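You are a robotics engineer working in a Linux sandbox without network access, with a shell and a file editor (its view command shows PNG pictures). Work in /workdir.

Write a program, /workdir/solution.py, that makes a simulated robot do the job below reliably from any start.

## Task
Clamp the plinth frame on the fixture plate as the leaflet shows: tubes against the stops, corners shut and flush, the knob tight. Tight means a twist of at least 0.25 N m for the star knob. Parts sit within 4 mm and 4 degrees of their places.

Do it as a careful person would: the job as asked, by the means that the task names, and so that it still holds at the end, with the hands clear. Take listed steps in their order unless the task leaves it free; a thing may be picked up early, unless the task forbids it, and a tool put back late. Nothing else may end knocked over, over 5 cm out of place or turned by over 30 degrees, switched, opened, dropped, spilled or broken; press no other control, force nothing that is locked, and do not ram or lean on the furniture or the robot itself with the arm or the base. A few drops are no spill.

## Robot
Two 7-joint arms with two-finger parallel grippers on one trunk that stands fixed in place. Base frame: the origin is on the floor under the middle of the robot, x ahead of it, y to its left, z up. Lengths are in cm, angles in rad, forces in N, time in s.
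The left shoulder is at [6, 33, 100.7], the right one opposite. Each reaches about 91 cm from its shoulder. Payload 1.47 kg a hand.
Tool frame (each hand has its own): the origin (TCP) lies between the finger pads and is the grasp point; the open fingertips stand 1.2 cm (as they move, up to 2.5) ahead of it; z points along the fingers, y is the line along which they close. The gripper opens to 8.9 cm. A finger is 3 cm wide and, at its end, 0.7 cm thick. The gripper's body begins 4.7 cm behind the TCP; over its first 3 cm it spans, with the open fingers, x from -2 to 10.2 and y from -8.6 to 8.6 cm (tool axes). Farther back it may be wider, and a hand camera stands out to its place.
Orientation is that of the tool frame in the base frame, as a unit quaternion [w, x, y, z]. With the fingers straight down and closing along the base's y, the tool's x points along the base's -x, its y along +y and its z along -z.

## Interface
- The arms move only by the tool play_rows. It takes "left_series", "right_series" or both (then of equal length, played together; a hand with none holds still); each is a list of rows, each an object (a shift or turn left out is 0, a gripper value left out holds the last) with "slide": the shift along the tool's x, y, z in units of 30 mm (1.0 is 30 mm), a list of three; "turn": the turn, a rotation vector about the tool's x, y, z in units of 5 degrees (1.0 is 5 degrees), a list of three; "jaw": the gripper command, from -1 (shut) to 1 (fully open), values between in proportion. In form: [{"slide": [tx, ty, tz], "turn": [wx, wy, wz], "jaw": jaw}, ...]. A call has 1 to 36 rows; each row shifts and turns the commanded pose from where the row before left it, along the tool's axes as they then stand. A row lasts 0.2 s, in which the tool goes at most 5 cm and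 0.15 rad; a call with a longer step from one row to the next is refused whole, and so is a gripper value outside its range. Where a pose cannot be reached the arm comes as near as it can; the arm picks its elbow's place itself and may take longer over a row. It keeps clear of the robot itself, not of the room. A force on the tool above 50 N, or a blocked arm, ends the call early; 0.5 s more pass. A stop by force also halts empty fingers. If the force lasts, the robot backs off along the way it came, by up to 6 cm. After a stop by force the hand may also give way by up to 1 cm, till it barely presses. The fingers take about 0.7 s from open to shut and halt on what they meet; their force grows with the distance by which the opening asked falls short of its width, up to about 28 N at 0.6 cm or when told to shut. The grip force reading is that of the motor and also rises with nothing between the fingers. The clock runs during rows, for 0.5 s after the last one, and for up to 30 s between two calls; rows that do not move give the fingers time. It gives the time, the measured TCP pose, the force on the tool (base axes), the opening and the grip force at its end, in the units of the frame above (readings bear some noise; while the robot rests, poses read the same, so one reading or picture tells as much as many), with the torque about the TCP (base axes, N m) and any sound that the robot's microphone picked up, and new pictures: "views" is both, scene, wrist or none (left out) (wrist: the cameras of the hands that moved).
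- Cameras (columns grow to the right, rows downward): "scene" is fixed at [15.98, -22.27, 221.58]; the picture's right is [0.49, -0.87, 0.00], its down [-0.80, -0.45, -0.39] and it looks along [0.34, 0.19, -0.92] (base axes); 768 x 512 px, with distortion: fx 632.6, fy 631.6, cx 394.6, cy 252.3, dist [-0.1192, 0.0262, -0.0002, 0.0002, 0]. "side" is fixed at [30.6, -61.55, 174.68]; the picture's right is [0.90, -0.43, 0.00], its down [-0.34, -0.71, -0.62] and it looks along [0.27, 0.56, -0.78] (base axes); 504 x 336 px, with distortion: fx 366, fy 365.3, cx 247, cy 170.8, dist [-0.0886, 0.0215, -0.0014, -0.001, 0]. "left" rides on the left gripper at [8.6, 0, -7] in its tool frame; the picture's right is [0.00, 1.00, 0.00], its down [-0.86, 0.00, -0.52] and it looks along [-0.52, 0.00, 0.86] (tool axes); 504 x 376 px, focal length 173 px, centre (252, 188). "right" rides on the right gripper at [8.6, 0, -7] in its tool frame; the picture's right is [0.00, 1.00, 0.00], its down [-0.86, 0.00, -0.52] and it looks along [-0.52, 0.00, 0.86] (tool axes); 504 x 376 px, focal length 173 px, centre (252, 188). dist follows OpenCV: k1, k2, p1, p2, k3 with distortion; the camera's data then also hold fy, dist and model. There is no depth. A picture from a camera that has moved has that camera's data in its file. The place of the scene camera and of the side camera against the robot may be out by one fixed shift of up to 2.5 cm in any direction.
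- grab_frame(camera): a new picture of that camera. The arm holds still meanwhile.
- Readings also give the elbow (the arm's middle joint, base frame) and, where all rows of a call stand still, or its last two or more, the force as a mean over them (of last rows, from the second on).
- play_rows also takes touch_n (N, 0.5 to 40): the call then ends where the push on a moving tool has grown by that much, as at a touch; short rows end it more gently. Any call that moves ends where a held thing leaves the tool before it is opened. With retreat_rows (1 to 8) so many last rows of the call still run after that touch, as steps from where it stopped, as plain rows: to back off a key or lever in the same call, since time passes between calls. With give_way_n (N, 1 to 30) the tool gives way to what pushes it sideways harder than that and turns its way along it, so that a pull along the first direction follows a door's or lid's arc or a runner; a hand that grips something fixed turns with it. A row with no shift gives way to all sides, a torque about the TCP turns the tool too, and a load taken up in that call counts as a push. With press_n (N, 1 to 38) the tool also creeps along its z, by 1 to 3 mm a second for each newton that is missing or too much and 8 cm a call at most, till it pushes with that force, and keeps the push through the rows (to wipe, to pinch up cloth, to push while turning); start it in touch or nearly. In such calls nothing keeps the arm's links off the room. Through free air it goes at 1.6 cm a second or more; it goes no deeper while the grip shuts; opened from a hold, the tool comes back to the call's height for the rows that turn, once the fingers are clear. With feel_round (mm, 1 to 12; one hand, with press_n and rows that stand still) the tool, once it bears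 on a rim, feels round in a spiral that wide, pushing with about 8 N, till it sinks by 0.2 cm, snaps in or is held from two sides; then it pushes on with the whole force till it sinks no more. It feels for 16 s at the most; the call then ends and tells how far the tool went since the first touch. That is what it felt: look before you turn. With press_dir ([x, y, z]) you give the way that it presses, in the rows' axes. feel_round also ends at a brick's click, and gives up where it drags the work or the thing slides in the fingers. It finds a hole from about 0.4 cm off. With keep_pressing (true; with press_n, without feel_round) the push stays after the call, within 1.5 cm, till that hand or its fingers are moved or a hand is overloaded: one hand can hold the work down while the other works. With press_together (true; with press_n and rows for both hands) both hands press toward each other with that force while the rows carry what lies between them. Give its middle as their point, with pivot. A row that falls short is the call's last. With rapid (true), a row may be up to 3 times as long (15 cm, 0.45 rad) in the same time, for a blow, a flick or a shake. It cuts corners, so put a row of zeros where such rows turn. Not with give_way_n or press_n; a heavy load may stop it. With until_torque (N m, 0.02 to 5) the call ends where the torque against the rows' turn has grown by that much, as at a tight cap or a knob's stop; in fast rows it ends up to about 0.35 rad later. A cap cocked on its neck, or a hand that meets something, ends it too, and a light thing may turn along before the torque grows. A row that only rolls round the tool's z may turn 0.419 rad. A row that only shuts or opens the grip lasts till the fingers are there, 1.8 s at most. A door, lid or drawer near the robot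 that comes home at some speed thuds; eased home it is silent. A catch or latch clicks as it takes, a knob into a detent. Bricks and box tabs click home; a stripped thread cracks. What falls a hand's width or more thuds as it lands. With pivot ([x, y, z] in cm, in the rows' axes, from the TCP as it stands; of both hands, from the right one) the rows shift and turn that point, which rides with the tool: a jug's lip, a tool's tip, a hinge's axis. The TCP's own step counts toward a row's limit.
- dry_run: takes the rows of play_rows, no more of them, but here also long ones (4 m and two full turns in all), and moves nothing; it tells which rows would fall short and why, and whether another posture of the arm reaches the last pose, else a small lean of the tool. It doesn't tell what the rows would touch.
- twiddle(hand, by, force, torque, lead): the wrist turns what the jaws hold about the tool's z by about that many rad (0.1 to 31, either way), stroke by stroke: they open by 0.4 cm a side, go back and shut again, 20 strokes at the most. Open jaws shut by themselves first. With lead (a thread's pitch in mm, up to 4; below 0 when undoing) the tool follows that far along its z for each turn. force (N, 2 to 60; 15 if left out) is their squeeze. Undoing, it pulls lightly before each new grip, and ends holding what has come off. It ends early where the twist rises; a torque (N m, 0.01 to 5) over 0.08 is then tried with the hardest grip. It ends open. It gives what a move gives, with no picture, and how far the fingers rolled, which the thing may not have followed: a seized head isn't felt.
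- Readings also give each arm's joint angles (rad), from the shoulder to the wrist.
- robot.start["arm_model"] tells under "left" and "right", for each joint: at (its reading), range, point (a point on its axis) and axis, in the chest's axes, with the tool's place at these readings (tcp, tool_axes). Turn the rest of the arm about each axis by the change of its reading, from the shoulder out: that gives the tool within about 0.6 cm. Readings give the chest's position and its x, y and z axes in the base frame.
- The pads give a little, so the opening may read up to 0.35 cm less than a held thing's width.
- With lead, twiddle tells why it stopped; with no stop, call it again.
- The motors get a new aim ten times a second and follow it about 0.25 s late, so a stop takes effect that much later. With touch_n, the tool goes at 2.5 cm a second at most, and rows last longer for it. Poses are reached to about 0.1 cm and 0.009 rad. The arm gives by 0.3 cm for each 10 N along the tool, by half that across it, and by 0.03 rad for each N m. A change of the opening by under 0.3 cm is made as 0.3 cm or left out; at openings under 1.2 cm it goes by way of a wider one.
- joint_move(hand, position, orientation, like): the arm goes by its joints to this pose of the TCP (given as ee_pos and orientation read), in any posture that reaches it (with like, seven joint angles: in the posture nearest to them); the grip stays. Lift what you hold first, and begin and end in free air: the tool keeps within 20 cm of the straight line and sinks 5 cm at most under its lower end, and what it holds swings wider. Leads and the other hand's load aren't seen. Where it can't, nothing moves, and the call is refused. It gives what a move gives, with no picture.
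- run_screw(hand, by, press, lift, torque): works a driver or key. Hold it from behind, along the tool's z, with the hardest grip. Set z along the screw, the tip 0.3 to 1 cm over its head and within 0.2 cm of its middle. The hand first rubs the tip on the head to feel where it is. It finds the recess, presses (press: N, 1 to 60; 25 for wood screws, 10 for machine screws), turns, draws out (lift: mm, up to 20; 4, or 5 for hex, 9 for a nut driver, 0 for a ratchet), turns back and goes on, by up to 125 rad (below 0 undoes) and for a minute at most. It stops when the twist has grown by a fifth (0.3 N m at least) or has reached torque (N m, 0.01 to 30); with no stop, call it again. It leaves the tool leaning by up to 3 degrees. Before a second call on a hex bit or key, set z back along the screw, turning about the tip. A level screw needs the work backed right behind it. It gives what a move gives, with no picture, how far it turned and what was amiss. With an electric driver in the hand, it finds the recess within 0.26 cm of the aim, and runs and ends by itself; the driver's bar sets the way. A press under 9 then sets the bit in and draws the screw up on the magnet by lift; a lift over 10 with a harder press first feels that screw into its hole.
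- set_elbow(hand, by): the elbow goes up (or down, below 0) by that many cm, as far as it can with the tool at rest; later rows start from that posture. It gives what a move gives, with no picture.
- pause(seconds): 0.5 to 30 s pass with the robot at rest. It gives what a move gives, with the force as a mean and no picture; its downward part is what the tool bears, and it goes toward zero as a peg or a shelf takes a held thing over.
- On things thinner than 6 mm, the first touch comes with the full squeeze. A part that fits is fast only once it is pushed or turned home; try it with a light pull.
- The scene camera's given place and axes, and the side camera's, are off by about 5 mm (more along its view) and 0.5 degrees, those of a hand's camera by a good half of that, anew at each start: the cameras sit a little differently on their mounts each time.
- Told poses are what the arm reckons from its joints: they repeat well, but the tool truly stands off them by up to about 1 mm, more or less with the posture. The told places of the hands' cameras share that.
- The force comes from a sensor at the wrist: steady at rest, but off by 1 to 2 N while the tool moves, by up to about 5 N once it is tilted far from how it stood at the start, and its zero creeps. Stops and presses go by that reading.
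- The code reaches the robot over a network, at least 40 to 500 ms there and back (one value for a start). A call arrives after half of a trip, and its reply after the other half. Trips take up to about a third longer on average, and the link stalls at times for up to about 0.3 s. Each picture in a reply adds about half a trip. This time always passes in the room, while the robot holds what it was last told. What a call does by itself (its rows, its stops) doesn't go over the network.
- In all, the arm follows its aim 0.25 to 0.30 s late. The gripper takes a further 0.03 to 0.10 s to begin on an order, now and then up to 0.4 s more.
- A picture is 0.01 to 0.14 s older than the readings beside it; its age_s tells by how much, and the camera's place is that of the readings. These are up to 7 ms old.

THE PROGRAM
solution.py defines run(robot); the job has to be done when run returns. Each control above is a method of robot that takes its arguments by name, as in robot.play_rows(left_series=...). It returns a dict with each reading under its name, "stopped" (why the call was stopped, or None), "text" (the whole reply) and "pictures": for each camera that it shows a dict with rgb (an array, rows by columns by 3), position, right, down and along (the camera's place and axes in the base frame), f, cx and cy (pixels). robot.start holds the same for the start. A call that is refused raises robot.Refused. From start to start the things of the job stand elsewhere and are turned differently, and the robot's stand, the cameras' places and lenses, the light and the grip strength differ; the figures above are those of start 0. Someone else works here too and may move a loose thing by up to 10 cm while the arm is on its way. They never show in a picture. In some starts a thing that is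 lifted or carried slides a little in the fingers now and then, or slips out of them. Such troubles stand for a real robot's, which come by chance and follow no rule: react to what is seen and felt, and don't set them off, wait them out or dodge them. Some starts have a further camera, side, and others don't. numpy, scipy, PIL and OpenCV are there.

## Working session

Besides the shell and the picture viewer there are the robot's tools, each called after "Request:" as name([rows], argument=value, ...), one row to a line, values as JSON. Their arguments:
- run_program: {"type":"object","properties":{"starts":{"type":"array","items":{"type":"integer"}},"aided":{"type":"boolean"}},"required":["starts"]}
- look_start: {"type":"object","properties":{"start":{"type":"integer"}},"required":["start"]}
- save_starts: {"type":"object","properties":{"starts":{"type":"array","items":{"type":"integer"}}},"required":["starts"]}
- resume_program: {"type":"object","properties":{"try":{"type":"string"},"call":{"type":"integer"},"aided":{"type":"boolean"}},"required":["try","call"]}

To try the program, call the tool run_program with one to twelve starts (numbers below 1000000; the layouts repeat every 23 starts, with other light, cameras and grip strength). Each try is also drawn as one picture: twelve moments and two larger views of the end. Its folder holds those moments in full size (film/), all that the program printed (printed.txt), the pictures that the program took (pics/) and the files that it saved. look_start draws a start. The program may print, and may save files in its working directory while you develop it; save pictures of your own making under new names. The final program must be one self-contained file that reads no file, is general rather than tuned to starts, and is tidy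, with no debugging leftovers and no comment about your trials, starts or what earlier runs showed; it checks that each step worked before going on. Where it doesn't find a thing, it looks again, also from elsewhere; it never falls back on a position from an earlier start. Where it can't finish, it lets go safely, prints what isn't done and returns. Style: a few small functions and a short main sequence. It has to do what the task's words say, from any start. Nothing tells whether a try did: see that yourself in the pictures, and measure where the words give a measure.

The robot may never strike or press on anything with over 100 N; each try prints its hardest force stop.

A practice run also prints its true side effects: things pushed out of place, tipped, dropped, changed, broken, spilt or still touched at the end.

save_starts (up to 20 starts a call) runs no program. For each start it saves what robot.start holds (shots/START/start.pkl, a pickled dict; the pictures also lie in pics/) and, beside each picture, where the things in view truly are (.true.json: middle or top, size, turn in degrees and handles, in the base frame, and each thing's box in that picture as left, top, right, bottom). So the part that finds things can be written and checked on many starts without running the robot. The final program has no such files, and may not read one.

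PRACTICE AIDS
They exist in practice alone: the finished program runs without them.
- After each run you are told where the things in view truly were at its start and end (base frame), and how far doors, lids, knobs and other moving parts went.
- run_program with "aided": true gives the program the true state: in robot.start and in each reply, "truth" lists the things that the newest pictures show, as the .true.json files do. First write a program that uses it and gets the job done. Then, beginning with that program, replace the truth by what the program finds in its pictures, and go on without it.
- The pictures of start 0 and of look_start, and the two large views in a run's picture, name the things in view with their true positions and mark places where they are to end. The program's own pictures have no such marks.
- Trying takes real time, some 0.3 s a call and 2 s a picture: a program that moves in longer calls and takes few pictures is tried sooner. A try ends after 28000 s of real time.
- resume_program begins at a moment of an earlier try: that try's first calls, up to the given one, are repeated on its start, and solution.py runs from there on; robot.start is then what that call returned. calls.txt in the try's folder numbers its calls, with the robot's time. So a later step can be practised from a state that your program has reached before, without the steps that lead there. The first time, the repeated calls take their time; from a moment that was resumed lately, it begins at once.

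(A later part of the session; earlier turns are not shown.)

```bash
cd /workdir && ls && wc -l src/* && cat src/a_base.py src/a_parts.py
```

```text
cal.py
col.py
crop.py
dev.py
dims.py
drops.py
ed.py
ex1.py
ex2.py
ex3.py
ex4.py
ex5.py
ex6.py
ex7.py
ex8.py
ex9.py
geo.py
kin.py
lib0.py
log.py
lp.py
ls_truth.py
mk.py
mont.py
ov.py
par.sh
pics
runs
scenes.py
sets.py
sh.py
shots
solution.py
src
src_v1
src_v2
start0
t_cal.py
t_col.py
t_dbg.py
t_det.py
t_det2.py
t_empty.py
t_find.py
t_hist.py
t_inhand.py
t_leaf.py
t_plan.py
t_plate.py
t_plate2.py
t_show.py
t_stock.py
t_vox.py
t_vox2.py
t_vox3.py
tr.py
v
  119 src/a_base.py
   99 src/a_parts.py
  108 src/b_view.py
  121 src/c_search.py
  166 src/d_find.py
  135 src/e_bench.py
  142 src/f_hand.py
  268 src/g_plan.py
  352 src/h_job.py
 1510 total
"""Clamps the plinth frame on the fixture plate, in the order that the leaflet shows.

Lengths are in cm and angles in degrees. A pose is a 4 x 4 matrix in the base frame. The
plate's frame has its origin at the foot of the stud, with x away from the yellow stripe.
"""
import collections
import contextlib
import functools
import itertools
from dataclasses import dataclass

import cv2
import numpy as np
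from scipy import ndimage
from scipy.optimize import least_squares
from scipy.spatial import ConvexHull
from scipy.spatial.transform import Rotation

BENCH = 74.0
PLATE_TOP = 78.0
STUD_HEIGHT = 4.3
HOLES = np.array([(x, y, 0) for x in np.arange(-7.5, 8, 5) for y in np.arange(-12.5, 13, 5)])
HOLE_RADIUS = 0.78
UP = np.array([0.0, 0.0, 1.0])


class Trouble(Exception):
    """A step went wrong; the message tells how."""


# ---------------------------------------------------------------- geometry

def poses(rows):
    """A stack of poses from rows of x, y, z, yaw, pitch and roll."""
    out = np.tile(np.eye(4), (len(rows), 1, 1))
    out[:, :3, :3] = Rotation.from_euler('ZYX', rows[:, 3:], degrees=True).as_matrix()
    out[:, :3, 3] = rows[:, :3]
    return out


def pose(position=(0, 0, 0), yaw=0.0, pitch=0.0, roll=0.0):
    return poses(np.array([(*position, yaw, pitch, roll)], float))[0]


def tool_pose(position, heading=0.0, tilt=0.0, roll=0.0):
    """Fingers down with the camera toward `heading`; `tilt` swings the fingers that way."""
    return pose(position, heading, -tilt, 180 + roll)


def inv(frame):
    return np.linalg.inv(frame)


def apply(frame, points):
    """The points as seen from outside this frame, or from outside each of a stack of frames."""
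    shift = frame[:3, 3] if frame.ndim == 2 else frame[:, None, :3, 3]
    return np.asarray(points, float) @ np.swapaxes(frame[..., :3, :3], -1, -2) + shift


def shifted(frame, by):
    out = frame.copy()
    out[:3, 3] += by
    return out


def yaw_of(frame):
    return np.degrees(np.arctan2(frame[1, 0], frame[0, 0]))


def wrap(angle, period=360.0):
    return (angle + period / 2) % period - period / 2


def apart(a, b):
    """The level distance between two poses."""
    return np.linalg.norm(a[:2, 3] - b[:2, 3])


def corners(xs, ys, zs):
    return np.array(list(itertools.product(xs, ys, zs)), float)


def disc(radius, z=0.0, count=24):
    angle = np.arange(count) * 2 * np.pi / count
    return np.stack([radius * np.cos(angle), radius * np.sin(angle), np.full(count, z)], -1)


def cylinder(radius, z0, z1):
    return np.vstack([disc(radius, z0), disc(radius, z1)])


# ---------------------------------------------------------------- the hand's shape

CAMERA = np.array([8.6, 0.0, -7.0])
CAMERA_TILT = 31.0
FULL_OPENING = 8.9


def fingertip(opening):
    """How far the fingertips stand ahead of the TCP."""
    return np.interp(opening, [0, 2.5, 4, 6, 8.9], [2.47, 2.53, 2.45, 2.14, 1.27])


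def finger_elbow(opening):
    """Where the fingers' links stand out farthest, as y and z in the tool frame."""
    openings = [0, 2.5, 6, 8.9]
    return np.interp(opening, openings, [5.4, 6.5, 7.8, 8.6]), np.interp(opening, openings, [-4, -4.3, -5, -6])


def finger_shape(opening):
    """The fingers and their links, as convex pieces in the tool frame."""
    half, tip = opening / 2, fingertip(opening)
    elbow_y, elbow_z = finger_elbow(opening)
    pad = np.vstack([corners((-1.6, 1.6), (half, half + 0.75), (tip,)),
                     corners((-1.6, 1.6), (half, half + 1.3), (tip - 4.2,))])
    link = np.vstack([corners((-1.6, 1.6), (half, half + 2.0), (tip - 4.2,)),
                      corners((-1.0, 1.0), (elbow_y,), (elbow_z,)),
                      corners((-1.6, 1.6), (0.5,), (-4.9,))])
    return [piece * (1, side, 1) for piece in (pad, link) for side in (1, -1)]


# ---------------------------------------------------------------- the things on the bench

@dataclass(frozen=True)
class Stance:
    """A way in which a part comes to rest."""
    pitch: float = 0.0
    roll: float = 0.0
    sink: float = 0.0  # how deep it stands in a hole


@dataclass(frozen=True, eq=False)
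class Kind:
    """A shape, with its origin at the middle of its foot and its length along x."""
    name: str
    count: int
    colour: str
    pieces: list    # convex point sets
    faces: list     # the outlines of its flat faces, the top one first
    period: float   # turning it by this much changes nothing
    stances: tuple = (Stance(),)

    @property
    def top(self):
        return self.faces[0]

    @property
    def middle(self):
        return UP * self.top[:, 2].max() / 2

    @property
    def is_round(self):
        return self.period < 180


@dataclass(eq=False)
class Part:
    kind: Kind
    pose: np.ndarray
    score: float = 1.0

    @property
    def pieces(self):
        return [apply(self.pose, piece) for piece in self.kind.pieces]

    @property
    def middle(self):
        return apply(self.pose, self.kind.middle)

    @property
    def foot(self):
        return np.vstack(self.pieces)[:, 2].min()

    @property
    def upright(self):
        return self.pose[2, 2] > 0.999

    @property
    def leaning(self):
        return all(abs(pose(pitch=stance.pitch, roll=stance.roll) - self.pose)[2, :3].max() > 0.02
                   for stance in self.kind.stances)

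    @property
    def astray(self):
        """Whether it lies on or against something else."""
        return self.leaning or self.foot > BENCH + 1


def block(name, count, colour, length, width, height, **more):
    box = corners((-length / 2, length / 2), (-width / 2, width / 2), (0, height))
    return Kind(name, count, colour, [box], [box[[1, 3, 7, 5]], box[[2, 3, 7, 6]]], 180, **more)


def star(z):
    rim = disc(1.0, count=36)
    return rim * (1.825 - 0.275 * np.cos(np.arange(36) * np.pi / 3))[:, None] + z * UP


def resting(kind, pitch=0.0, roll=0.0):
    """The pose of a part that rests in this stance, with its middle over the origin."""
    frame = pose(pitch=pitch, roll=roll) @ pose(-kind.middle)
    return shifted(frame, -UP * Part(kind, frame).foot)


LONG = block('long tube', 2, 'steel', 22.4, 2, 2)
SHORT = block('short tube', 2, 'steel', 8.3, 2, 2)
BAR = block('clamp bar', 1, 'orange', 12.8, 2.5, 1.2, stances=(Stance(), Stance(roll=90)))
STOP = Kind('locating stop', 4, 'brass', [cylinder(1.25, 2, 5), cylinder(0.8, 0, 2)],
            [disc(1.25, 5), disc(1.25, 2), disc(0.8, 0)], 15, (Stance(), Stance(90), Stance(180), Stance(sink=2)))
KNOB = Kind('star knob', 1, 'black', [np.vstack([star(1.3), star(2.7)]), cylinder(1, 0, 1.3)],
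            [star(2.7), star(1.3), disc(1, 0)], 60, (Stance(), Stance(58), Stance(90), Stance(180)))
PARTS = (LONG, SHORT, BAR, KNOB, STOP)
RACK = block('rack', 1, 'brown', 10, 10, 2.4)
PLATE = Kind('plate', 1, 'dark', [corners((-10, 10), (-15, 15), (-4, 0)),
                                  cylinder(0.5, 0, STUD_HEIGHT)], [], 360)
BOARD = np.array([(0, -21, 0.4), (0, 21, 0.4), (13.4, 21, 26.5), (13.4, -21, 26.5)])
LEAFLET = Kind('leaflet', 2, 'grey', [np.vstack([BOARD, corners((0, 19.3), (-21, 21), (0,))])],
               [BOARD], 360)
```

```bash
cd /workdir && cat src/g_plan.py
```

```text
# ---------------------------------------------------------------- choosing grasps

SHOULDER = np.array([6.0, 33.0, 100.7])
FINGER_GAP = 0.6
REGRASP_COST = 2.0
DRAG_COST = 4.0
DETOUR_COST = 10.0
NO_WAY = 1e6


@dataclass(eq=False)
class Grasp:
    pose: np.ndarray  # of the tool in the part's frame, as the fingers come down
    held: np.ndarray  # the same, once they have shut and turned the part straight
    width: float
    cost: float
    exact: bool       # good for fitting the part, and not just for shifting it

    @property
    def opening(self):
        return min(self.width + 2 * FINGER_GAP, FULL_OPENING)


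def grasps(width, lowest, offsets, tilts, exact=True, turn=0, skews=(0,), frame=np.eye(4)):
    """Grasps across `width`, with the pads' lowest corner that far over the part's foot."""
    out = []
    for (offset, cost), tilt, skew in itertools.product(offsets.items(), tilts, skews):
        tip = (offset, 0, lowest + 1.6 * abs(np.sin(np.radians(tilt))))
        tool, held = [inv(frame) @ tool_pose(tip, heading, tilt) @ pose(-UP * fingertip(width))
                      for heading in (turn + skew, turn)]
        span = width / np.cos(np.radians(skew)) + 3 * abs(np.tan(np.radians(skew)))
        out.append(Grasp(tool, held, span, cost + abs(skew) / 15, exact))
    return out


TILTS = (-20, -10, 0, 10, 20, 30, 40, 50, 57)
LYING, ON_RIM, ON_EDGE = resting(STOP, 90), resting(KNOB, 90), resting(BAR, roll=90)
GRASPS = {
    LONG: grasps(2, 0.3, {1.2: 0, 0: 0.3, 3.7: 5}, TILTS[1:5])
    + grasps(2, 0.3, {-1.5: 0.8, 2.5: 0.8, -3.7: 3}, TILTS[1:6], False),
    SHORT: grasps(2, 0.3, {-1.4: 0, -2.2: 0.5, 0: 0, 1.4: 0.3}, TILTS[1:6])
    + grasps(2, 0.3, {-1.4: 0, 0: 0}, TILTS[5:], False, skews=(-40, -20, 0, 20, 40))
    + grasps(2, 0.3, {-3.2: 2, 3.2: 2}, TILTS[2:6], False),
    BAR: grasps(2.5, 0.2, {0: 0, 1.2: 0.3, -1.2: 0.4, 2.4: 1.2, -2.4: 1.5, 4.4: 5}, TILTS[1:7])
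    + grasps(2.5, 0.2, {0: 0, -2.8: 1, 2.8: 1}, TILTS[5:], False, skews=(-45, -25, 25, 45))
    + [grasp for turn in (0, 180) for grasp in
       grasps(1.2, 1.0, {0: 0, -2.5: 1, 2.5: 1}, TILTS[1:], False, turn, frame=ON_EDGE)],
    KNOB: grasps(3.7, 0.8, {0: 0}, [0], turn=30)
    + grasps(3.7, 0.8, {0: 0, 0.5: 0.6, -0.5: 0.6}, TILTS[:6], False, 30)
    + [grasp for turn in (0, 180) for grasp in
       grasps(4.2, 0.2, {0: 0}, (-50, -40, 0, 40, 50), False, turn, frame=ON_RIM)],
    STOP: grasps(2.5, 2.35, {0: 0, 0.45: 0.2, -0.45: 0.2}, TILTS[1:])
    + grasps(2.5, 0.25, {1: 0}, (-45, -40, -33), frame=LYING)
    + grasps(2.5, 0.25, {1: 0}, (33, 40, 45), turn=180, frame=LYING)
    + grasps(2.5, 0.25, {1: 0}, (-45, -40), False, 180, frame=LYING)
    + [grasp for turn in (90, -90) for grasp in
       grasps(5, 0.25, {0: 1}, TILTS, False, turn, (-20, 0, 20), LYING)]
    + [grasp for turn in (0, 180) for grasp in
       grasps(2.5, 0.25, {1: 0}, TILTS[2:], False, turn, range(-36, 37, 12), LYING)],
}


def shell(near, far, step):
    """Points on the solid between two rectangles, each given as (x0, x1, y0, y1, z)."""
    sizes = [max(end[k + 1] - end[k] for end in (near, far)) for k in (0, 2)] + [far[4] - near[4]]
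    u, v, w = np.meshgrid(*[np.linspace(0, 1, int(abs(size) / step) + 2) for size in sizes])
    skin = (u % 1 == 0) | (v % 1 == 0) | (w % 1 == 0)
    x0, x1, y0, y1, z = (np.array(near) + np.outer(w[skin], np.subtract(far, near))).T
    return np.stack([x0 + u[skin] * (x1 - x0), y0 + v[skin] * (y1 - y0), z], -1)


BODY = np.vstack([shell((-2.5, 3.5, -5.5, 5.5, -4.3), (-4.4, 4.4, -5.6, 5.6, -15), 1.3),
                  shell((-6.5, -3, -2.5, 2.5, -7.5), (-6.5, -3, -2.5, 2.5, -12.5), 1.0),
                  shell((7, 11.2, -1.9, 1.9, -5.8), (7, 11.2, -1.9, 1.9, -10), 1.0),
                  shell((4, 11, -2, 2, -10), (4, 7, -2, 2, -16), 1.5),
                  shell((-5.5, 5.5, -5.5, 5.5, -15), (-6.5, 6.5, -6.5, 6.5, -31), 2.5)])


@functools.lru_cache
def finger_points(width, opening):
    """Points on the fingers and their links, all the way from `opening` to shut on `width`."""
    inner, outer, tip = width / 2 + 0.3, opening / 2, fingertip(width) + 0.1
    elbow_y, elbow_z = finger_elbow(opening)
    finger = np.vstack([
        shell((-1.6, 1.6, inner, outer + 0.75, tip), (-1.6, 1.6, inner, outer + 1.3, tip - 4.2), 0.5),
        shell((-1.7, 1.7, inner, outer + 2.2, tip - 4.0), (-1.7, 1.7, 1, elbow_y + 0.5, elbow_z + 0.4), 0.9)])
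    return np.vstack([finger, finger * (1, -1, 1)])


def strain(side, tools):
    """What these tool poses cost an arm, in reach and in wrist posture."""
    shoulder, ahead = SHOULDER * (1, side, 1), tools[:, :3, 2]
    stretch = 0.0
    for lift in (0.0, np.maximum(TRAVEL_HEIGHT - tools[:, 2:3, 3], 0)):
        way = shoulder - (tools[:, :3, 3] + lift * UP - 24.7 * ahead)
        axial = np.sum(way * ahead, axis=1)
        radial = np.linalg.norm(way - axial[:, None] * ahead, axis=1)
        stretch = np.maximum(stretch, np.hypot(axial, radial - 7.6))
    way = tools[:, :2, 3] - shoulder[:2]
    heading = np.degrees(np.arctan2(tools[:, 0, 1], -tools[:, 1, 1]))
    tilt = np.degrees(np.arctan2(tools[:, 2, 0], -tools[:, 2, 2]))
    twist = abs(heading - np.degrees(np.arctan2(way[:, 1], way[:, 0])))
    cost = (tilt / 30) ** 2 * np.where(tilt < 0, 1.5, 1) + (twist / 110) ** 2 + ramp(stretch, 60, 64.3)
    fit = (abs(tools[:, 2, 1]) < 0.03) & (ahead[:, 2] < -0.4) & (twist < 140) & (stretch < 64.3)
    return np.where(fit, cost, NO_WAY)


def first(items):
    return items[0]


class Room:
    """The space that a hand has when it takes or sets down one part."""

    def __init__(self, bench, part):
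        self.bench, self.part = bench, part
        heights = bench.heights(without=part)
        self.near = {gap: widen(heights, gap) for gap in (0.0, 0.25, 0.5, 1.0, 2.0)}
        self.edge = widen(1.0 - bench.top, 2.0) > 0

    def cost(self, tool, width, opening):
        body, fingers = apply(tool, BODY), apply(tool, finger_points(width, opening))
        if (body[:, 2] < self.near[1.0][cell_of(body)]).any():
            return NO_WAY
        cells = cell_of(fingers)
        return sum(cost for gap, cost in ((0.25, NO_WAY), (0.5, 1.5), (1.0, 0.7))
                   if (fingers[:, 2] < self.near[gap][cells]).any())

    def crowding(self, frame, gap):
        """How many cells under the part, were it to lie so, come that near to anything else."""
        part = Part(self.part.kind, frame)
        return ((self.near[gap] > part.foot + 0.1) | self.edge)[footprint(part)].sum()

    def holds(self, hand, frame, clearance=None):
        """For each grasp: what it costs to take the part that lies so, and the pose that is grasped.

        With a clearance, the same for setting it down, which begins that far off.
        """
        kind, out = self.part.kind, []
        turns = np.array([frame @ pose(yaw=yaw) for yaw in np.arange(0, 360, kind.period)])
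        for grasp in GRASPS[kind]:
            tools = turns @ (grasp.pose if clearance is None else grasp.held)
            costs, best = strain(hand.side, tools), (NO_WAY, None)
            for k in np.argsort(costs):
                if costs[k] < best[0]:
                    tight = self.cost(tools[k], grasp.width, grasp.opening)
                    if np.any(clearance):
                        tight = max(tight, self.cost(shifted(tools[k], clearance), grasp.width, grasp.opening))
                    if tight < NO_WAY and clearance is None and not np.allclose(grasp.pose, grasp.held):
                        tight += self.crowding(tools[k] @ inv(grasp.held), 0.25) / 4
                    best = min(best, (costs[k] + tight, turns[k]), key=first)
            out.append((best[0] + self.bench.failed[hand, grasp], best[1]))
        return out

    def resting_places(self):
        """Free places in front of the plate, where either hand can take the part anew."""
        kind = self.part.kind
        stances = [(resting(kind), [0] if kind.is_round else range(0, 180, 45))]
        if abs(self.part.pose[2, 2] - 1) > 0.2 and kind in (STOP, KNOB, BAR):
            stances.append(({STOP: LYING, KNOB: ON_RIM, BAR: ON_EDGE}[kind], range(0, 360, 45)))
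        places = apply(self.bench.plate.pose, corners((-16, -19, -22), (0, -8, 8, -16, 16, -24, 24), [0]))
        for frame, turns in stances:
            for turn in turns:
                spots = (pose((x, y, BENCH), turn) @ frame for x, y, _ in places)
                yield from itertools.islice((spot for spot in spots if not self.crowding(spot, 2.0)), 2)

    def slides(self):
        """Shifts that take the part into the open without meeting anything, and how it then lies."""
        part = self.part
        topples = part.kind is BAR and abs(part.pose[2, 1]) > 0.9
        yaws = yaw_of(part.pose) + np.array([-90, 90]) if topples else range(0, 360, 30)
        for yaw, length in itertools.product(yaws, (3, 6, 10, 15)):
            shift = apply(pose(yaw=yaw), (length, 0, 0))
            end = pose((*(part.middle + shift)[:2], part.foot), yaw + 90) if topples else shifted(part.pose, shift)
            if self.near[0.0][cell_of(part.middle + shift)] > part.foot - 0.2 and not self.crowding(end, 1.0):
                crowd = [self.crowding(shifted(part.pose, shift * share), 0.25) for share in np.arange(5) / 4]
                if crowd == sorted(crowd, reverse=True):
                    yield shift, end

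    def presses(self, hand):
        """Tool poses with the shut fingertips on the part's top, with their costs, best first."""
        part, body = self.part, self.part.pieces[0]
        x, y, _ = part.kind.top.max(axis=0)
        offsets = corners(np.linspace(-1, 1, 5) * max(x - 2, 0) / 1.2, np.array([0, -1, 1]) * (y - 0.4) * part.upright, [0])
        offsets = np.unique(offsets, axis=0)
        spots = body.mean(axis=0) + offsets @ part.pose[:3, :3].T
        spots[:, 2] = np.vstack(part.pieces)[:, 2].max()
        options = [(tool_pose(spot, heading, tilt) @ pose((1.5 * (tilt > 0), 0, -fingertip(0))), cost)
                   for spot, cost in zip(spots, abs(offsets) @ (0.3, 1.5, 0))
                   for heading in range(-90, 91, 15) for tilt in TILTS[2:]]
        costs = strain(hand.side, np.array([tool for tool, _ in options])) + [cost for _, cost in options]
        options = [(cost + self.cost(tool, 0, 0), tool) for cost, (tool, _) in zip(costs, options) if cost < NO_WAY]
        return sorted((option for option in options if option[0] < NO_WAY), key=first)[:10]


@dataclass
class Move:
    """One move of a part by one hand. Without a grasp's width it is a drag along the bench."""
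    cost: float
    hand: Hand = None
    grasp: Grasp = None
    start: np.ndarray = None
    end: np.ndarray = None
    final: bool = False


def cheapest(moves):
    return min(moves, key=lambda move: move.cost, default=Move(NO_WAY))


def best_carry(kind, takes, sets, final):
    return cheapest(Move(take[0] + put[0] + grasp.cost, hand, grasp, take[1], put[1], final)
                    for hand in takes for grasp, take, put in zip(GRASPS[kind], takes[hand], sets[hand])
                    if grasp.exact or not final)


def best_drag(room, hand, shift, presses):
    start = room.part.pose
    for cost, tool in presses:
        way = np.array([shifted(tool, shift * share) for share in (0.3, 0.6, 1.0)])
        if max(strain(hand.side, way)) + max(room.cost(there, 0, 0) for there in way) < NO_WAY:
            grasp = Grasp(inv(start) @ tool, inv(start) @ tool, 0.0, 0.0, False)
            return Move(cost / 2 + np.linalg.norm(shift) / 10, hand, grasp, start, shifted(start, shift))
    return Move(NO_WAY)


def plan(bench, hands, part, step, its_turn=True):
    """The first move of the cheapest way to the step's place, with the cost of that whole way."""
    room, kind = Room(bench, part), part.kind

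    def holds(frame, clearance=None):
        return {hand: room.holds(hand, frame, clearance) for hand in hands}

    def onward(frame):
        there = holds(frame)
        detour = best_carry(kind, there, there, False).cost / 2 + DETOUR_COST * (2 - frame[2, 2])
        return min(best_carry(kind, there, sets, True).cost, detour)

    takes, sets, moves = holds(part.pose), holds(bench.plate.pose @ step.place, step.clearance), []
    if not bench.under_plate(part) and best_carry(kind, takes, takes, False).cost < NO_WAY:
        if its_turn and not part.leaning:
            moves.append(best_carry(kind, takes, sets, True))
        for spot in room.resting_places() if cheapest(moves).cost > REGRASP_COST + 2 else ():
            moves.append(best_carry(kind, takes, holds(spot, 0), False))
            moves[-1].cost += REGRASP_COST + (moves[-1].cost < NO_WAY and onward(spot))
    if cheapest(moves).cost > DRAG_COST + 4 and not (kind is STOP and abs(part.pose[2, 2]) > 0.9):
        presses = {hand: room.presses(hand) for hand in hands}
        for shift, end in room.slides():
            moves.append(cheapest(best_drag(room, hand, shift, presses[hand]) for hand in hands))
            moves[-1].cost += DRAG_COST + DETOUR_COST * part.astray + (moves[-1].cost < NO_WAY and onward(end))
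    return cheapest(moves)


def plan_mend(bench, hands, part, step):
    """The move that slides a part from nearly its place into it.

    A tube is taken a little away from its stops, lest the fingers shut it into them.
    """
    goal = bench.plate.pose @ step.place
    aside = -0.3 * bench.plate.pose[:3, :3] @ step.push
    room, start = Room(bench, part), shifted(goal, (part.pose - goal)[:3, 3] + aside)
    takes = {hand: room.holds(hand, start) for hand in hands}
    move = best_carry(part.kind, takes, takes, True)
    if move.cost < NO_WAY:
        move.end = shifted(move.start, (goal - start)[:3, 3])
    return move
```

```bash
cd /workdir && cat src/h_job.py
```

```text
# ---------------------------------------------------------------- the leaflet's steps

@dataclass(frozen=True, eq=False)
class Step:
    name: str
    kind: Kind
    place: np.ndarray             # in the plate's frame
    push: tuple = (0, 0, 0)       # the way in which a tube goes home against the stops
    clearance: tuple = (0, 0, 0)  # how far off its place a tube is first set down

    def error(self, seen):
        """How far the ends of a part, as seen in the plate's frame, are from their places."""
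        reach = self.kind.top[:, 0].max() * (self.kind.period == 180)
        ends = [(reach, 0, 0), (-reach, 0, 0)]
        return np.linalg.norm(apply(seen.pose, ends) - apply(self.place, ends), axis=1).max()


# A short tube pushed against the back tube would lever that round its stop. So the short
# tubes are laid a hair short, and the front tube shuts all four corners in one push.
STEPS = [
    Step('back right stop', STOP, pose((7.5, -7.5, -2))),
    Step('back left stop', STOP, pose((7.5, 7.5, -2))),
    Step('left stop', STOP, pose((2.5, 12.5, -2))),
    Step('right stop', STOP, pose((2.5, -12.5, -2))),
    Step('back tube', LONG, pose((5.25, 0, 0), 90), (1, 0, 0), (-0.6, 0, 0)),
    Step('left tube', SHORT, pose((0, 10.25, 0)), (0, 1, 0), (-0.5, -0.5, 0)),
    Step('right tube', SHORT, pose((0, -10.25, 0)), (0, -1, 0), (-0.5, 0.5, 0)),
    Step('front tube', LONG, pose((-5.05, 0, 0), 90), (1, 0, 0), (-0.8, 0, 0)),
    Step('clamp bar', BAR, pose((0, 0, 2))),
    Step('star knob', KNOB, pose((0, 0, 3.2))),
]
NEARLY_THERE = 1.3
THREAD_LENGTH = 0.85
THREAD_PITCH_MM = 1.5
SIDE_STIFFNESS = 17.0
TIGHT = 0.4
ASKEW = (0, 25, -25)
MOST_TROUBLES = 14
MOST_MOVES = 30


# ---------------------------------------------------------------- looking round

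def sweep(hand, askew=0):
    """Pictures of this hand's half of the bench."""
    stations = [(45, 30, 20), (64, 30, 22), (79, 32, 31), (62, 5, 31), (46, 10, 20)]
    hand.grip(FULL_OPENING)
    return [hand.look_from((x, 6 + hand.side * (y + askew / 6), 103), -hand.side * askew * (x < 70), tilt)
            for x, y, tilt in stations]


def get_bearings(hand):
    """Finds the plate, and corrects the hand's camera by it; gives the pictures taken."""
    for askew in ASKEW:
        views = sweep(hand, askew)
        hand.wood = wood_colour(views)
        for view in views:
            view.sort_colours(hand.wood)
        plate = find_plate(views)
        if plate is None:
            continue
        close = [hand.look_from(apply(plate, (-1.5, 0, 19)), -85 * hand.side),
                 hand.look_from(apply(plate, (4, 10 * hand.side, 20)), 40 * hand.side, 0)]
        hand.plate, hand.mount, misfit = calibrate(views[3:] + close, plate)
        if misfit < 0.05:
            for view in views:
                view.set_mount(hand.mount)
            hand.rest()
            return views
    raise Trouble('the fixture plate was not found')


def survey(bench, hands):
    """Looks over the plate and the whole bench again, each time from other places."""
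    bench.surveys += 1
    views = []
    for hand in hands:
        hand.rest()
    for hand in hands:
        views += sweep(hand, ASKEW[bench.surveys % 3])
        if hand is hands[0]:
            inspect(bench, hand, STEPS[:len(bench.placed) + 1])
        hand.rest()
    bench.take_stock(views)


def inspect(bench, hand, steps):
    """Looks down on the plate and notes how far these steps are done; tells whether all nearly are."""
    hand.travel(shifted(hand.aim, UP * max(TRAVEL_HEIGHT - hand.aim[2, 3], 0)))
    hand.grip(FULL_OPENING)
    view = hand.look_from(apply(hand.plate, (-7, 0, 23)))
    plate = register(view, hand.plate, [Part(step.kind, hand.plate @ step.place) for step in steps])
    bench.placed = {}
    for step in steps:
        seen = refine([view], Part(step.kind, plate @ step.place), 0.6)
        seen.pose = inv(plate) @ seen.pose
        if seen.score < (0.62 if any(step.push) else 0.35) or step.error(seen) > NEARLY_THERE:
            return False
        bench.placed[step] = seen
    return True


# ---------------------------------------------------------------- handling a part

def approach(bench, move, part):
    """Brings the hand over the part, looking as it comes; gives the tool pose at which to take it."""
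    hand, tool = move.hand, move.start @ move.grasp.pose
    hand.grip(move.grasp.opening if move.grasp.width else 0)
    hand.travel(shifted(tool, 4 * UP - 3 * tool[:3, 2]))
    seen = sight(bench, hand, part)
    tool = seen.pose @ inv(part.pose) @ tool
    hand.go(shifted(tool, 3.2 * UP))
    sight(bench, hand, seen)
    return tool


def sight(bench, hand, part):
    seen = refine([bench.screen(hand.look())], part, 0.5)
    if seen.score < part.score / 2:
        raise Trouble(f'the {part.kind.name} is no longer where it was')
    return Part(part.kind, seen.pose, part.score)


def pick_up(hand, tool, part, grasp):
    """Comes down around the part, and shuts the fingers a little at a time."""
    if hand.move(tool, stride=0.5, touch_n=7):
        raise Trouble(f'the fingers met something on the way to the {part.kind.name}')
    hand.grip(*np.arange(hand.opening - 0.35, max(grasp.width - 0.5, 1.2), -0.35), 0)
    if hand.opening < min(grasp.width - 0.5, 1.5):
        raise Trouble(f'the fingers missed the {part.kind.name}')


def take(bench, move, part):
    pick_up(move.hand, approach(bench, move, part), part, move.grasp)
    move.hand.load = part, move
    bench.loose.remove(part)
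    move.hand.go(shifted(move.hand.aim, 3 * UP), stride=1)


def let_go(hand):
    hand.grip(hand.opening + 2 * FINGER_GAP)
    hand.load = None
    hand.go(shifted(hand.aim, 5 * UP), stride=1.5)


def drag(bench, move, part):
    hand, shift = move.hand, move.end[:3, 3] - move.start[:3, 3]
    hand.go(shifted(approach(bench, move, part), 0.8 * UP), stride=1.5)
    if not hand.touch(-2 * UP, 0.2, 3):
        raise Trouble(f'the fingers missed the {part.kind.name}')
    hand.play([{}] * 3, **hand.pressing(7))
    hand.move(shifted(hand.aim, shift), stride=0.7, **hand.pressing(7))
    hand.go(shifted(hand.pose, 3 * UP), stride=1)


def set_down(hand, tool):
    hand.travel(shifted(tool, 3 * UP))
    hand.touch(-4.5 * UP, 0.15)
    let_go(hand)


def set_aside(bench, move, part):
    take(bench, move, part)
    set_down(move.hand, move.end @ move.grasp.held)


def put_away(bench, hand):
    """Sets down on the bench whatever the hand still holds, and opens it."""
    if hand.load and hand.opening > 0.5:
        part, move = hand.load
        room, k = Room(bench, part), GRASPS[part.kind].index(move.grasp)
        spots = [room.holds(hand, spot, 0)[k] for spot in room.resting_places()]
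        _, spot = min([(NO_WAY - 1, move.start)] + spots, key=first)
        set_down(hand, spot @ move.grasp.held)
    elif hand.reply[f'{hand.name}_finger_force'] > 8 and hand.opening > 0.5:
        let_go(hand)
    hand.load = None


# ---------------------------------------------------------------- putting a part in its place

def thread(hand, step, tool):
    """Lowers a stop's pin into its hole, or the bar's hole over the stud."""
    depth = 2 if step.kind is STOP else STUD_HEIGHT - 2

    def height():
        return hand.pose[2, 3] - tool[2, 3]

    hand.touch(-(height() + 0.3) * UP, 0.2, 6)
    if height() > depth - 0.7:
        hand.play([{}] * 3, feel_round=5, **hand.pressing(12))
    if depth - 0.7 >= height() > 0.3:
        hand.play([{}] * 6, give_way_n=2, **hand.pressing(8))
    if height() > 0.8:
        raise Trouble(f'the {step.name} did not go home')


def push_home(hand, step, tool):
    """Slides a tube against what stops it, leaving no strain in the grip."""
    way, free = hand.plate[:3, :3] @ step.push, hand.force
    sideways = step.kind is SHORT
    hand.touch(way * (way @ (tool - hand.aim)[:3, 3] + (0.25 if sideways else 0.45)), 0.05)
    if sideways:
        hand.go(shifted(hand.aim, -way * max((free - hand.force) @ way - 0.5, 0) / SIDE_STIFFNESS))


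def lay_tube(hand, step, tool):
    hand.touch((tool[2, 3] - hand.aim[2, 3] - 0.6) * UP, 0.15)
    if hand.pose[2, 3] > tool[2, 3] + 0.8:
        raise Trouble(f'the {step.name} came down on something')
    push_home(hand, step, tool)


def tighten(bench, hand, tool):
    hand.touch((tool[2, 3] - hand.aim[2, 3]) * UP, 0.1, 5)
    start = hand.pose[2, 3]
    if start > tool[2, 3] + THREAD_LENGTH + 0.7:
        raise Trouble('the knob did not find the stud')
    hand.load = None
    for _ in range(5):
        stopped = hand.note(hand.robot.twiddle(hand=hand.name, by=15, force=15, torque=TIGHT,
                                               lead=THREAD_PITCH_MM))
        if stopped:
            break
    down = hand.pose[2, 3] < max(start - THREAD_LENGTH / 2, tool[2, 3] + 0.3)
    bench.tight = down and 'torque asked for' in (stopped or '')
    hand.go(shifted(hand.aim, 10 * UP))
    hand.unfold()


def fit(bench, move, part, step):
    hand = move.hand
    tool = hand.plate @ inv(bench.plate.pose) @ move.end @ move.grasp.held
    over = shifted(tool, hand.plate[:3, :3] @ step.clearance)
    take(bench, move, part)
    hand.travel(shifted(over, 5 * UP))
    hand.go(shifted(over, 3.1 * UP), stride=1)
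    if step.kind is KNOB:
        tighten(bench, hand, tool)
    else:
        (lay_tube if any(step.push) else thread)(hand, step, tool)
        let_go(hand)


def mend(bench, move, part, step):
    """Takes hold of a part that is nearly in its place, and slides or turns it the rest of the way."""
    hand = move.hand
    tool = hand.plate @ inv(bench.plate.pose) @ move.end @ move.grasp.held
    there = shifted(tool, (move.start - move.end)[:3, 3])
    bench.mended[step] += 1
    hand.grip(move.grasp.opening + 0.3 * any(step.push))
    hand.travel(shifted(there, 3.5 * UP))
    pick_up(hand, there, part, move.grasp)
    if step.kind is KNOB:
        return tighten(bench, hand, tool)
    way = hand.plate[:3, :3] @ step.push
    shift = (tool - there)[:3, 3]
    hand.touch(shift - way * (way @ shift + 0.15 * (step.kind is SHORT)), 0.05, 2.5)
    (push_home if any(step.push) else thread)(hand, step, tool)
    let_go(hand)


# ---------------------------------------------------------------- the job

def amiss(bench):
    """The first step whose part is on the plate but not quite right, if there is one."""
    for step, seen in bench.placed.items():
        fresh = any(step.push) and step is STEPS[len(bench.placed) - 1]
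        tolerance = min((0.12 if fresh else 0.25) + 0.03 * bench.mended[step], 0.38)
        if step.error(seen) > tolerance or (step.kind is KNOB and not bench.tight):
            return step
    return None


def choose(bench, hands):
    """The next move, with the part and the step that it is for. Parts that lie astray come first."""
    step = amiss(bench) or STEPS[len(bench.placed)]
    strays = sorted((part for part in bench.loose if part.astray), key=lambda part: -part.middle[2])
    for part in strays:
        own = next(own for own in STEPS[len(bench.placed):] if own.kind is part.kind)
        move = plan(bench, hands, part, own, own is step and len(strays) == 1)
        if move.cost < NO_WAY:
            return move, part, own
    if step in bench.placed:
        part = Part(step.kind, bench.plate.pose @ bench.placed[step].pose)
        move = plan_mend(bench, hands, part, step)
        if move.cost < NO_WAY or len(bench.placed) == len(STEPS):
            return move, part, step
        bench.loose.append(bench.fitted[-1])
        bench.placed.popitem()
        return choose(bench, hands)
    options = [(plan(bench, hands, part, step), part, step) for part in bench.loose if part.kind is step.kind]
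    if not options:
        bench.others = BARE
        raise Trouble(f'no {step.kind.name} was found')
    return min(options, key=lambda option: option[0].cost)


def advance(bench, hands):
    """Makes one move toward the job's end, and checks what came of it."""
    move, part, step = choose(bench, hands)
    if move.cost >= NO_WAY:
        raise Trouble(f'the {part.kind.name} cannot be reached')
    for hand in hands:
        if hand is not move.hand or hand.twisted():
            hand.rest()
    bench.failed[move.hand, move.grasp] += 1
    if move.final:
        steps = STEPS[:max(len(bench.placed), STEPS.index(step) + 1)]
        (mend if step in bench.placed else fit)(bench, move, part, step)
        if not inspect(bench, move.hand, steps):
            raise Trouble(f'the {STEPS[len(bench.placed)].name} is not in its place')
    else:
        (set_aside if move.grasp.width else drag)(bench, move, part)
        survey(bench, hands)
    bench.failed[move.hand, move.grasp] -= 1


def finished(bench):
    return len(bench.placed) == len(STEPS) and not amiss(bench)


def work(bench, hands):
    for troubles in range(MOST_TROUBLES):
        try:
            if troubles:
                for hand in hands:
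                    put_away(bench, hand)
                survey(bench, hands)
            for _ in range(MOST_MOVES):
                if finished(bench):
                    return
                advance(bench, hands)
        except Trouble as trouble:
            print('TROUBLE', trouble)


def run(robot):
    hands = [Hand(robot, 'left'), Hand(robot, 'right')]
    for hand in hands:
        hand.unfold()
    views = [view for hand in hands for view in get_bearings(hand)]
    bench = Bench(hands[0].plate)
    bench.take_stock(views)
    if bench.missing():
        survey(bench, hands)
    work(bench, hands)
    for hand in hands:
        hand.rest()
    print('Done' if finished(bench) else 'Not done')
```

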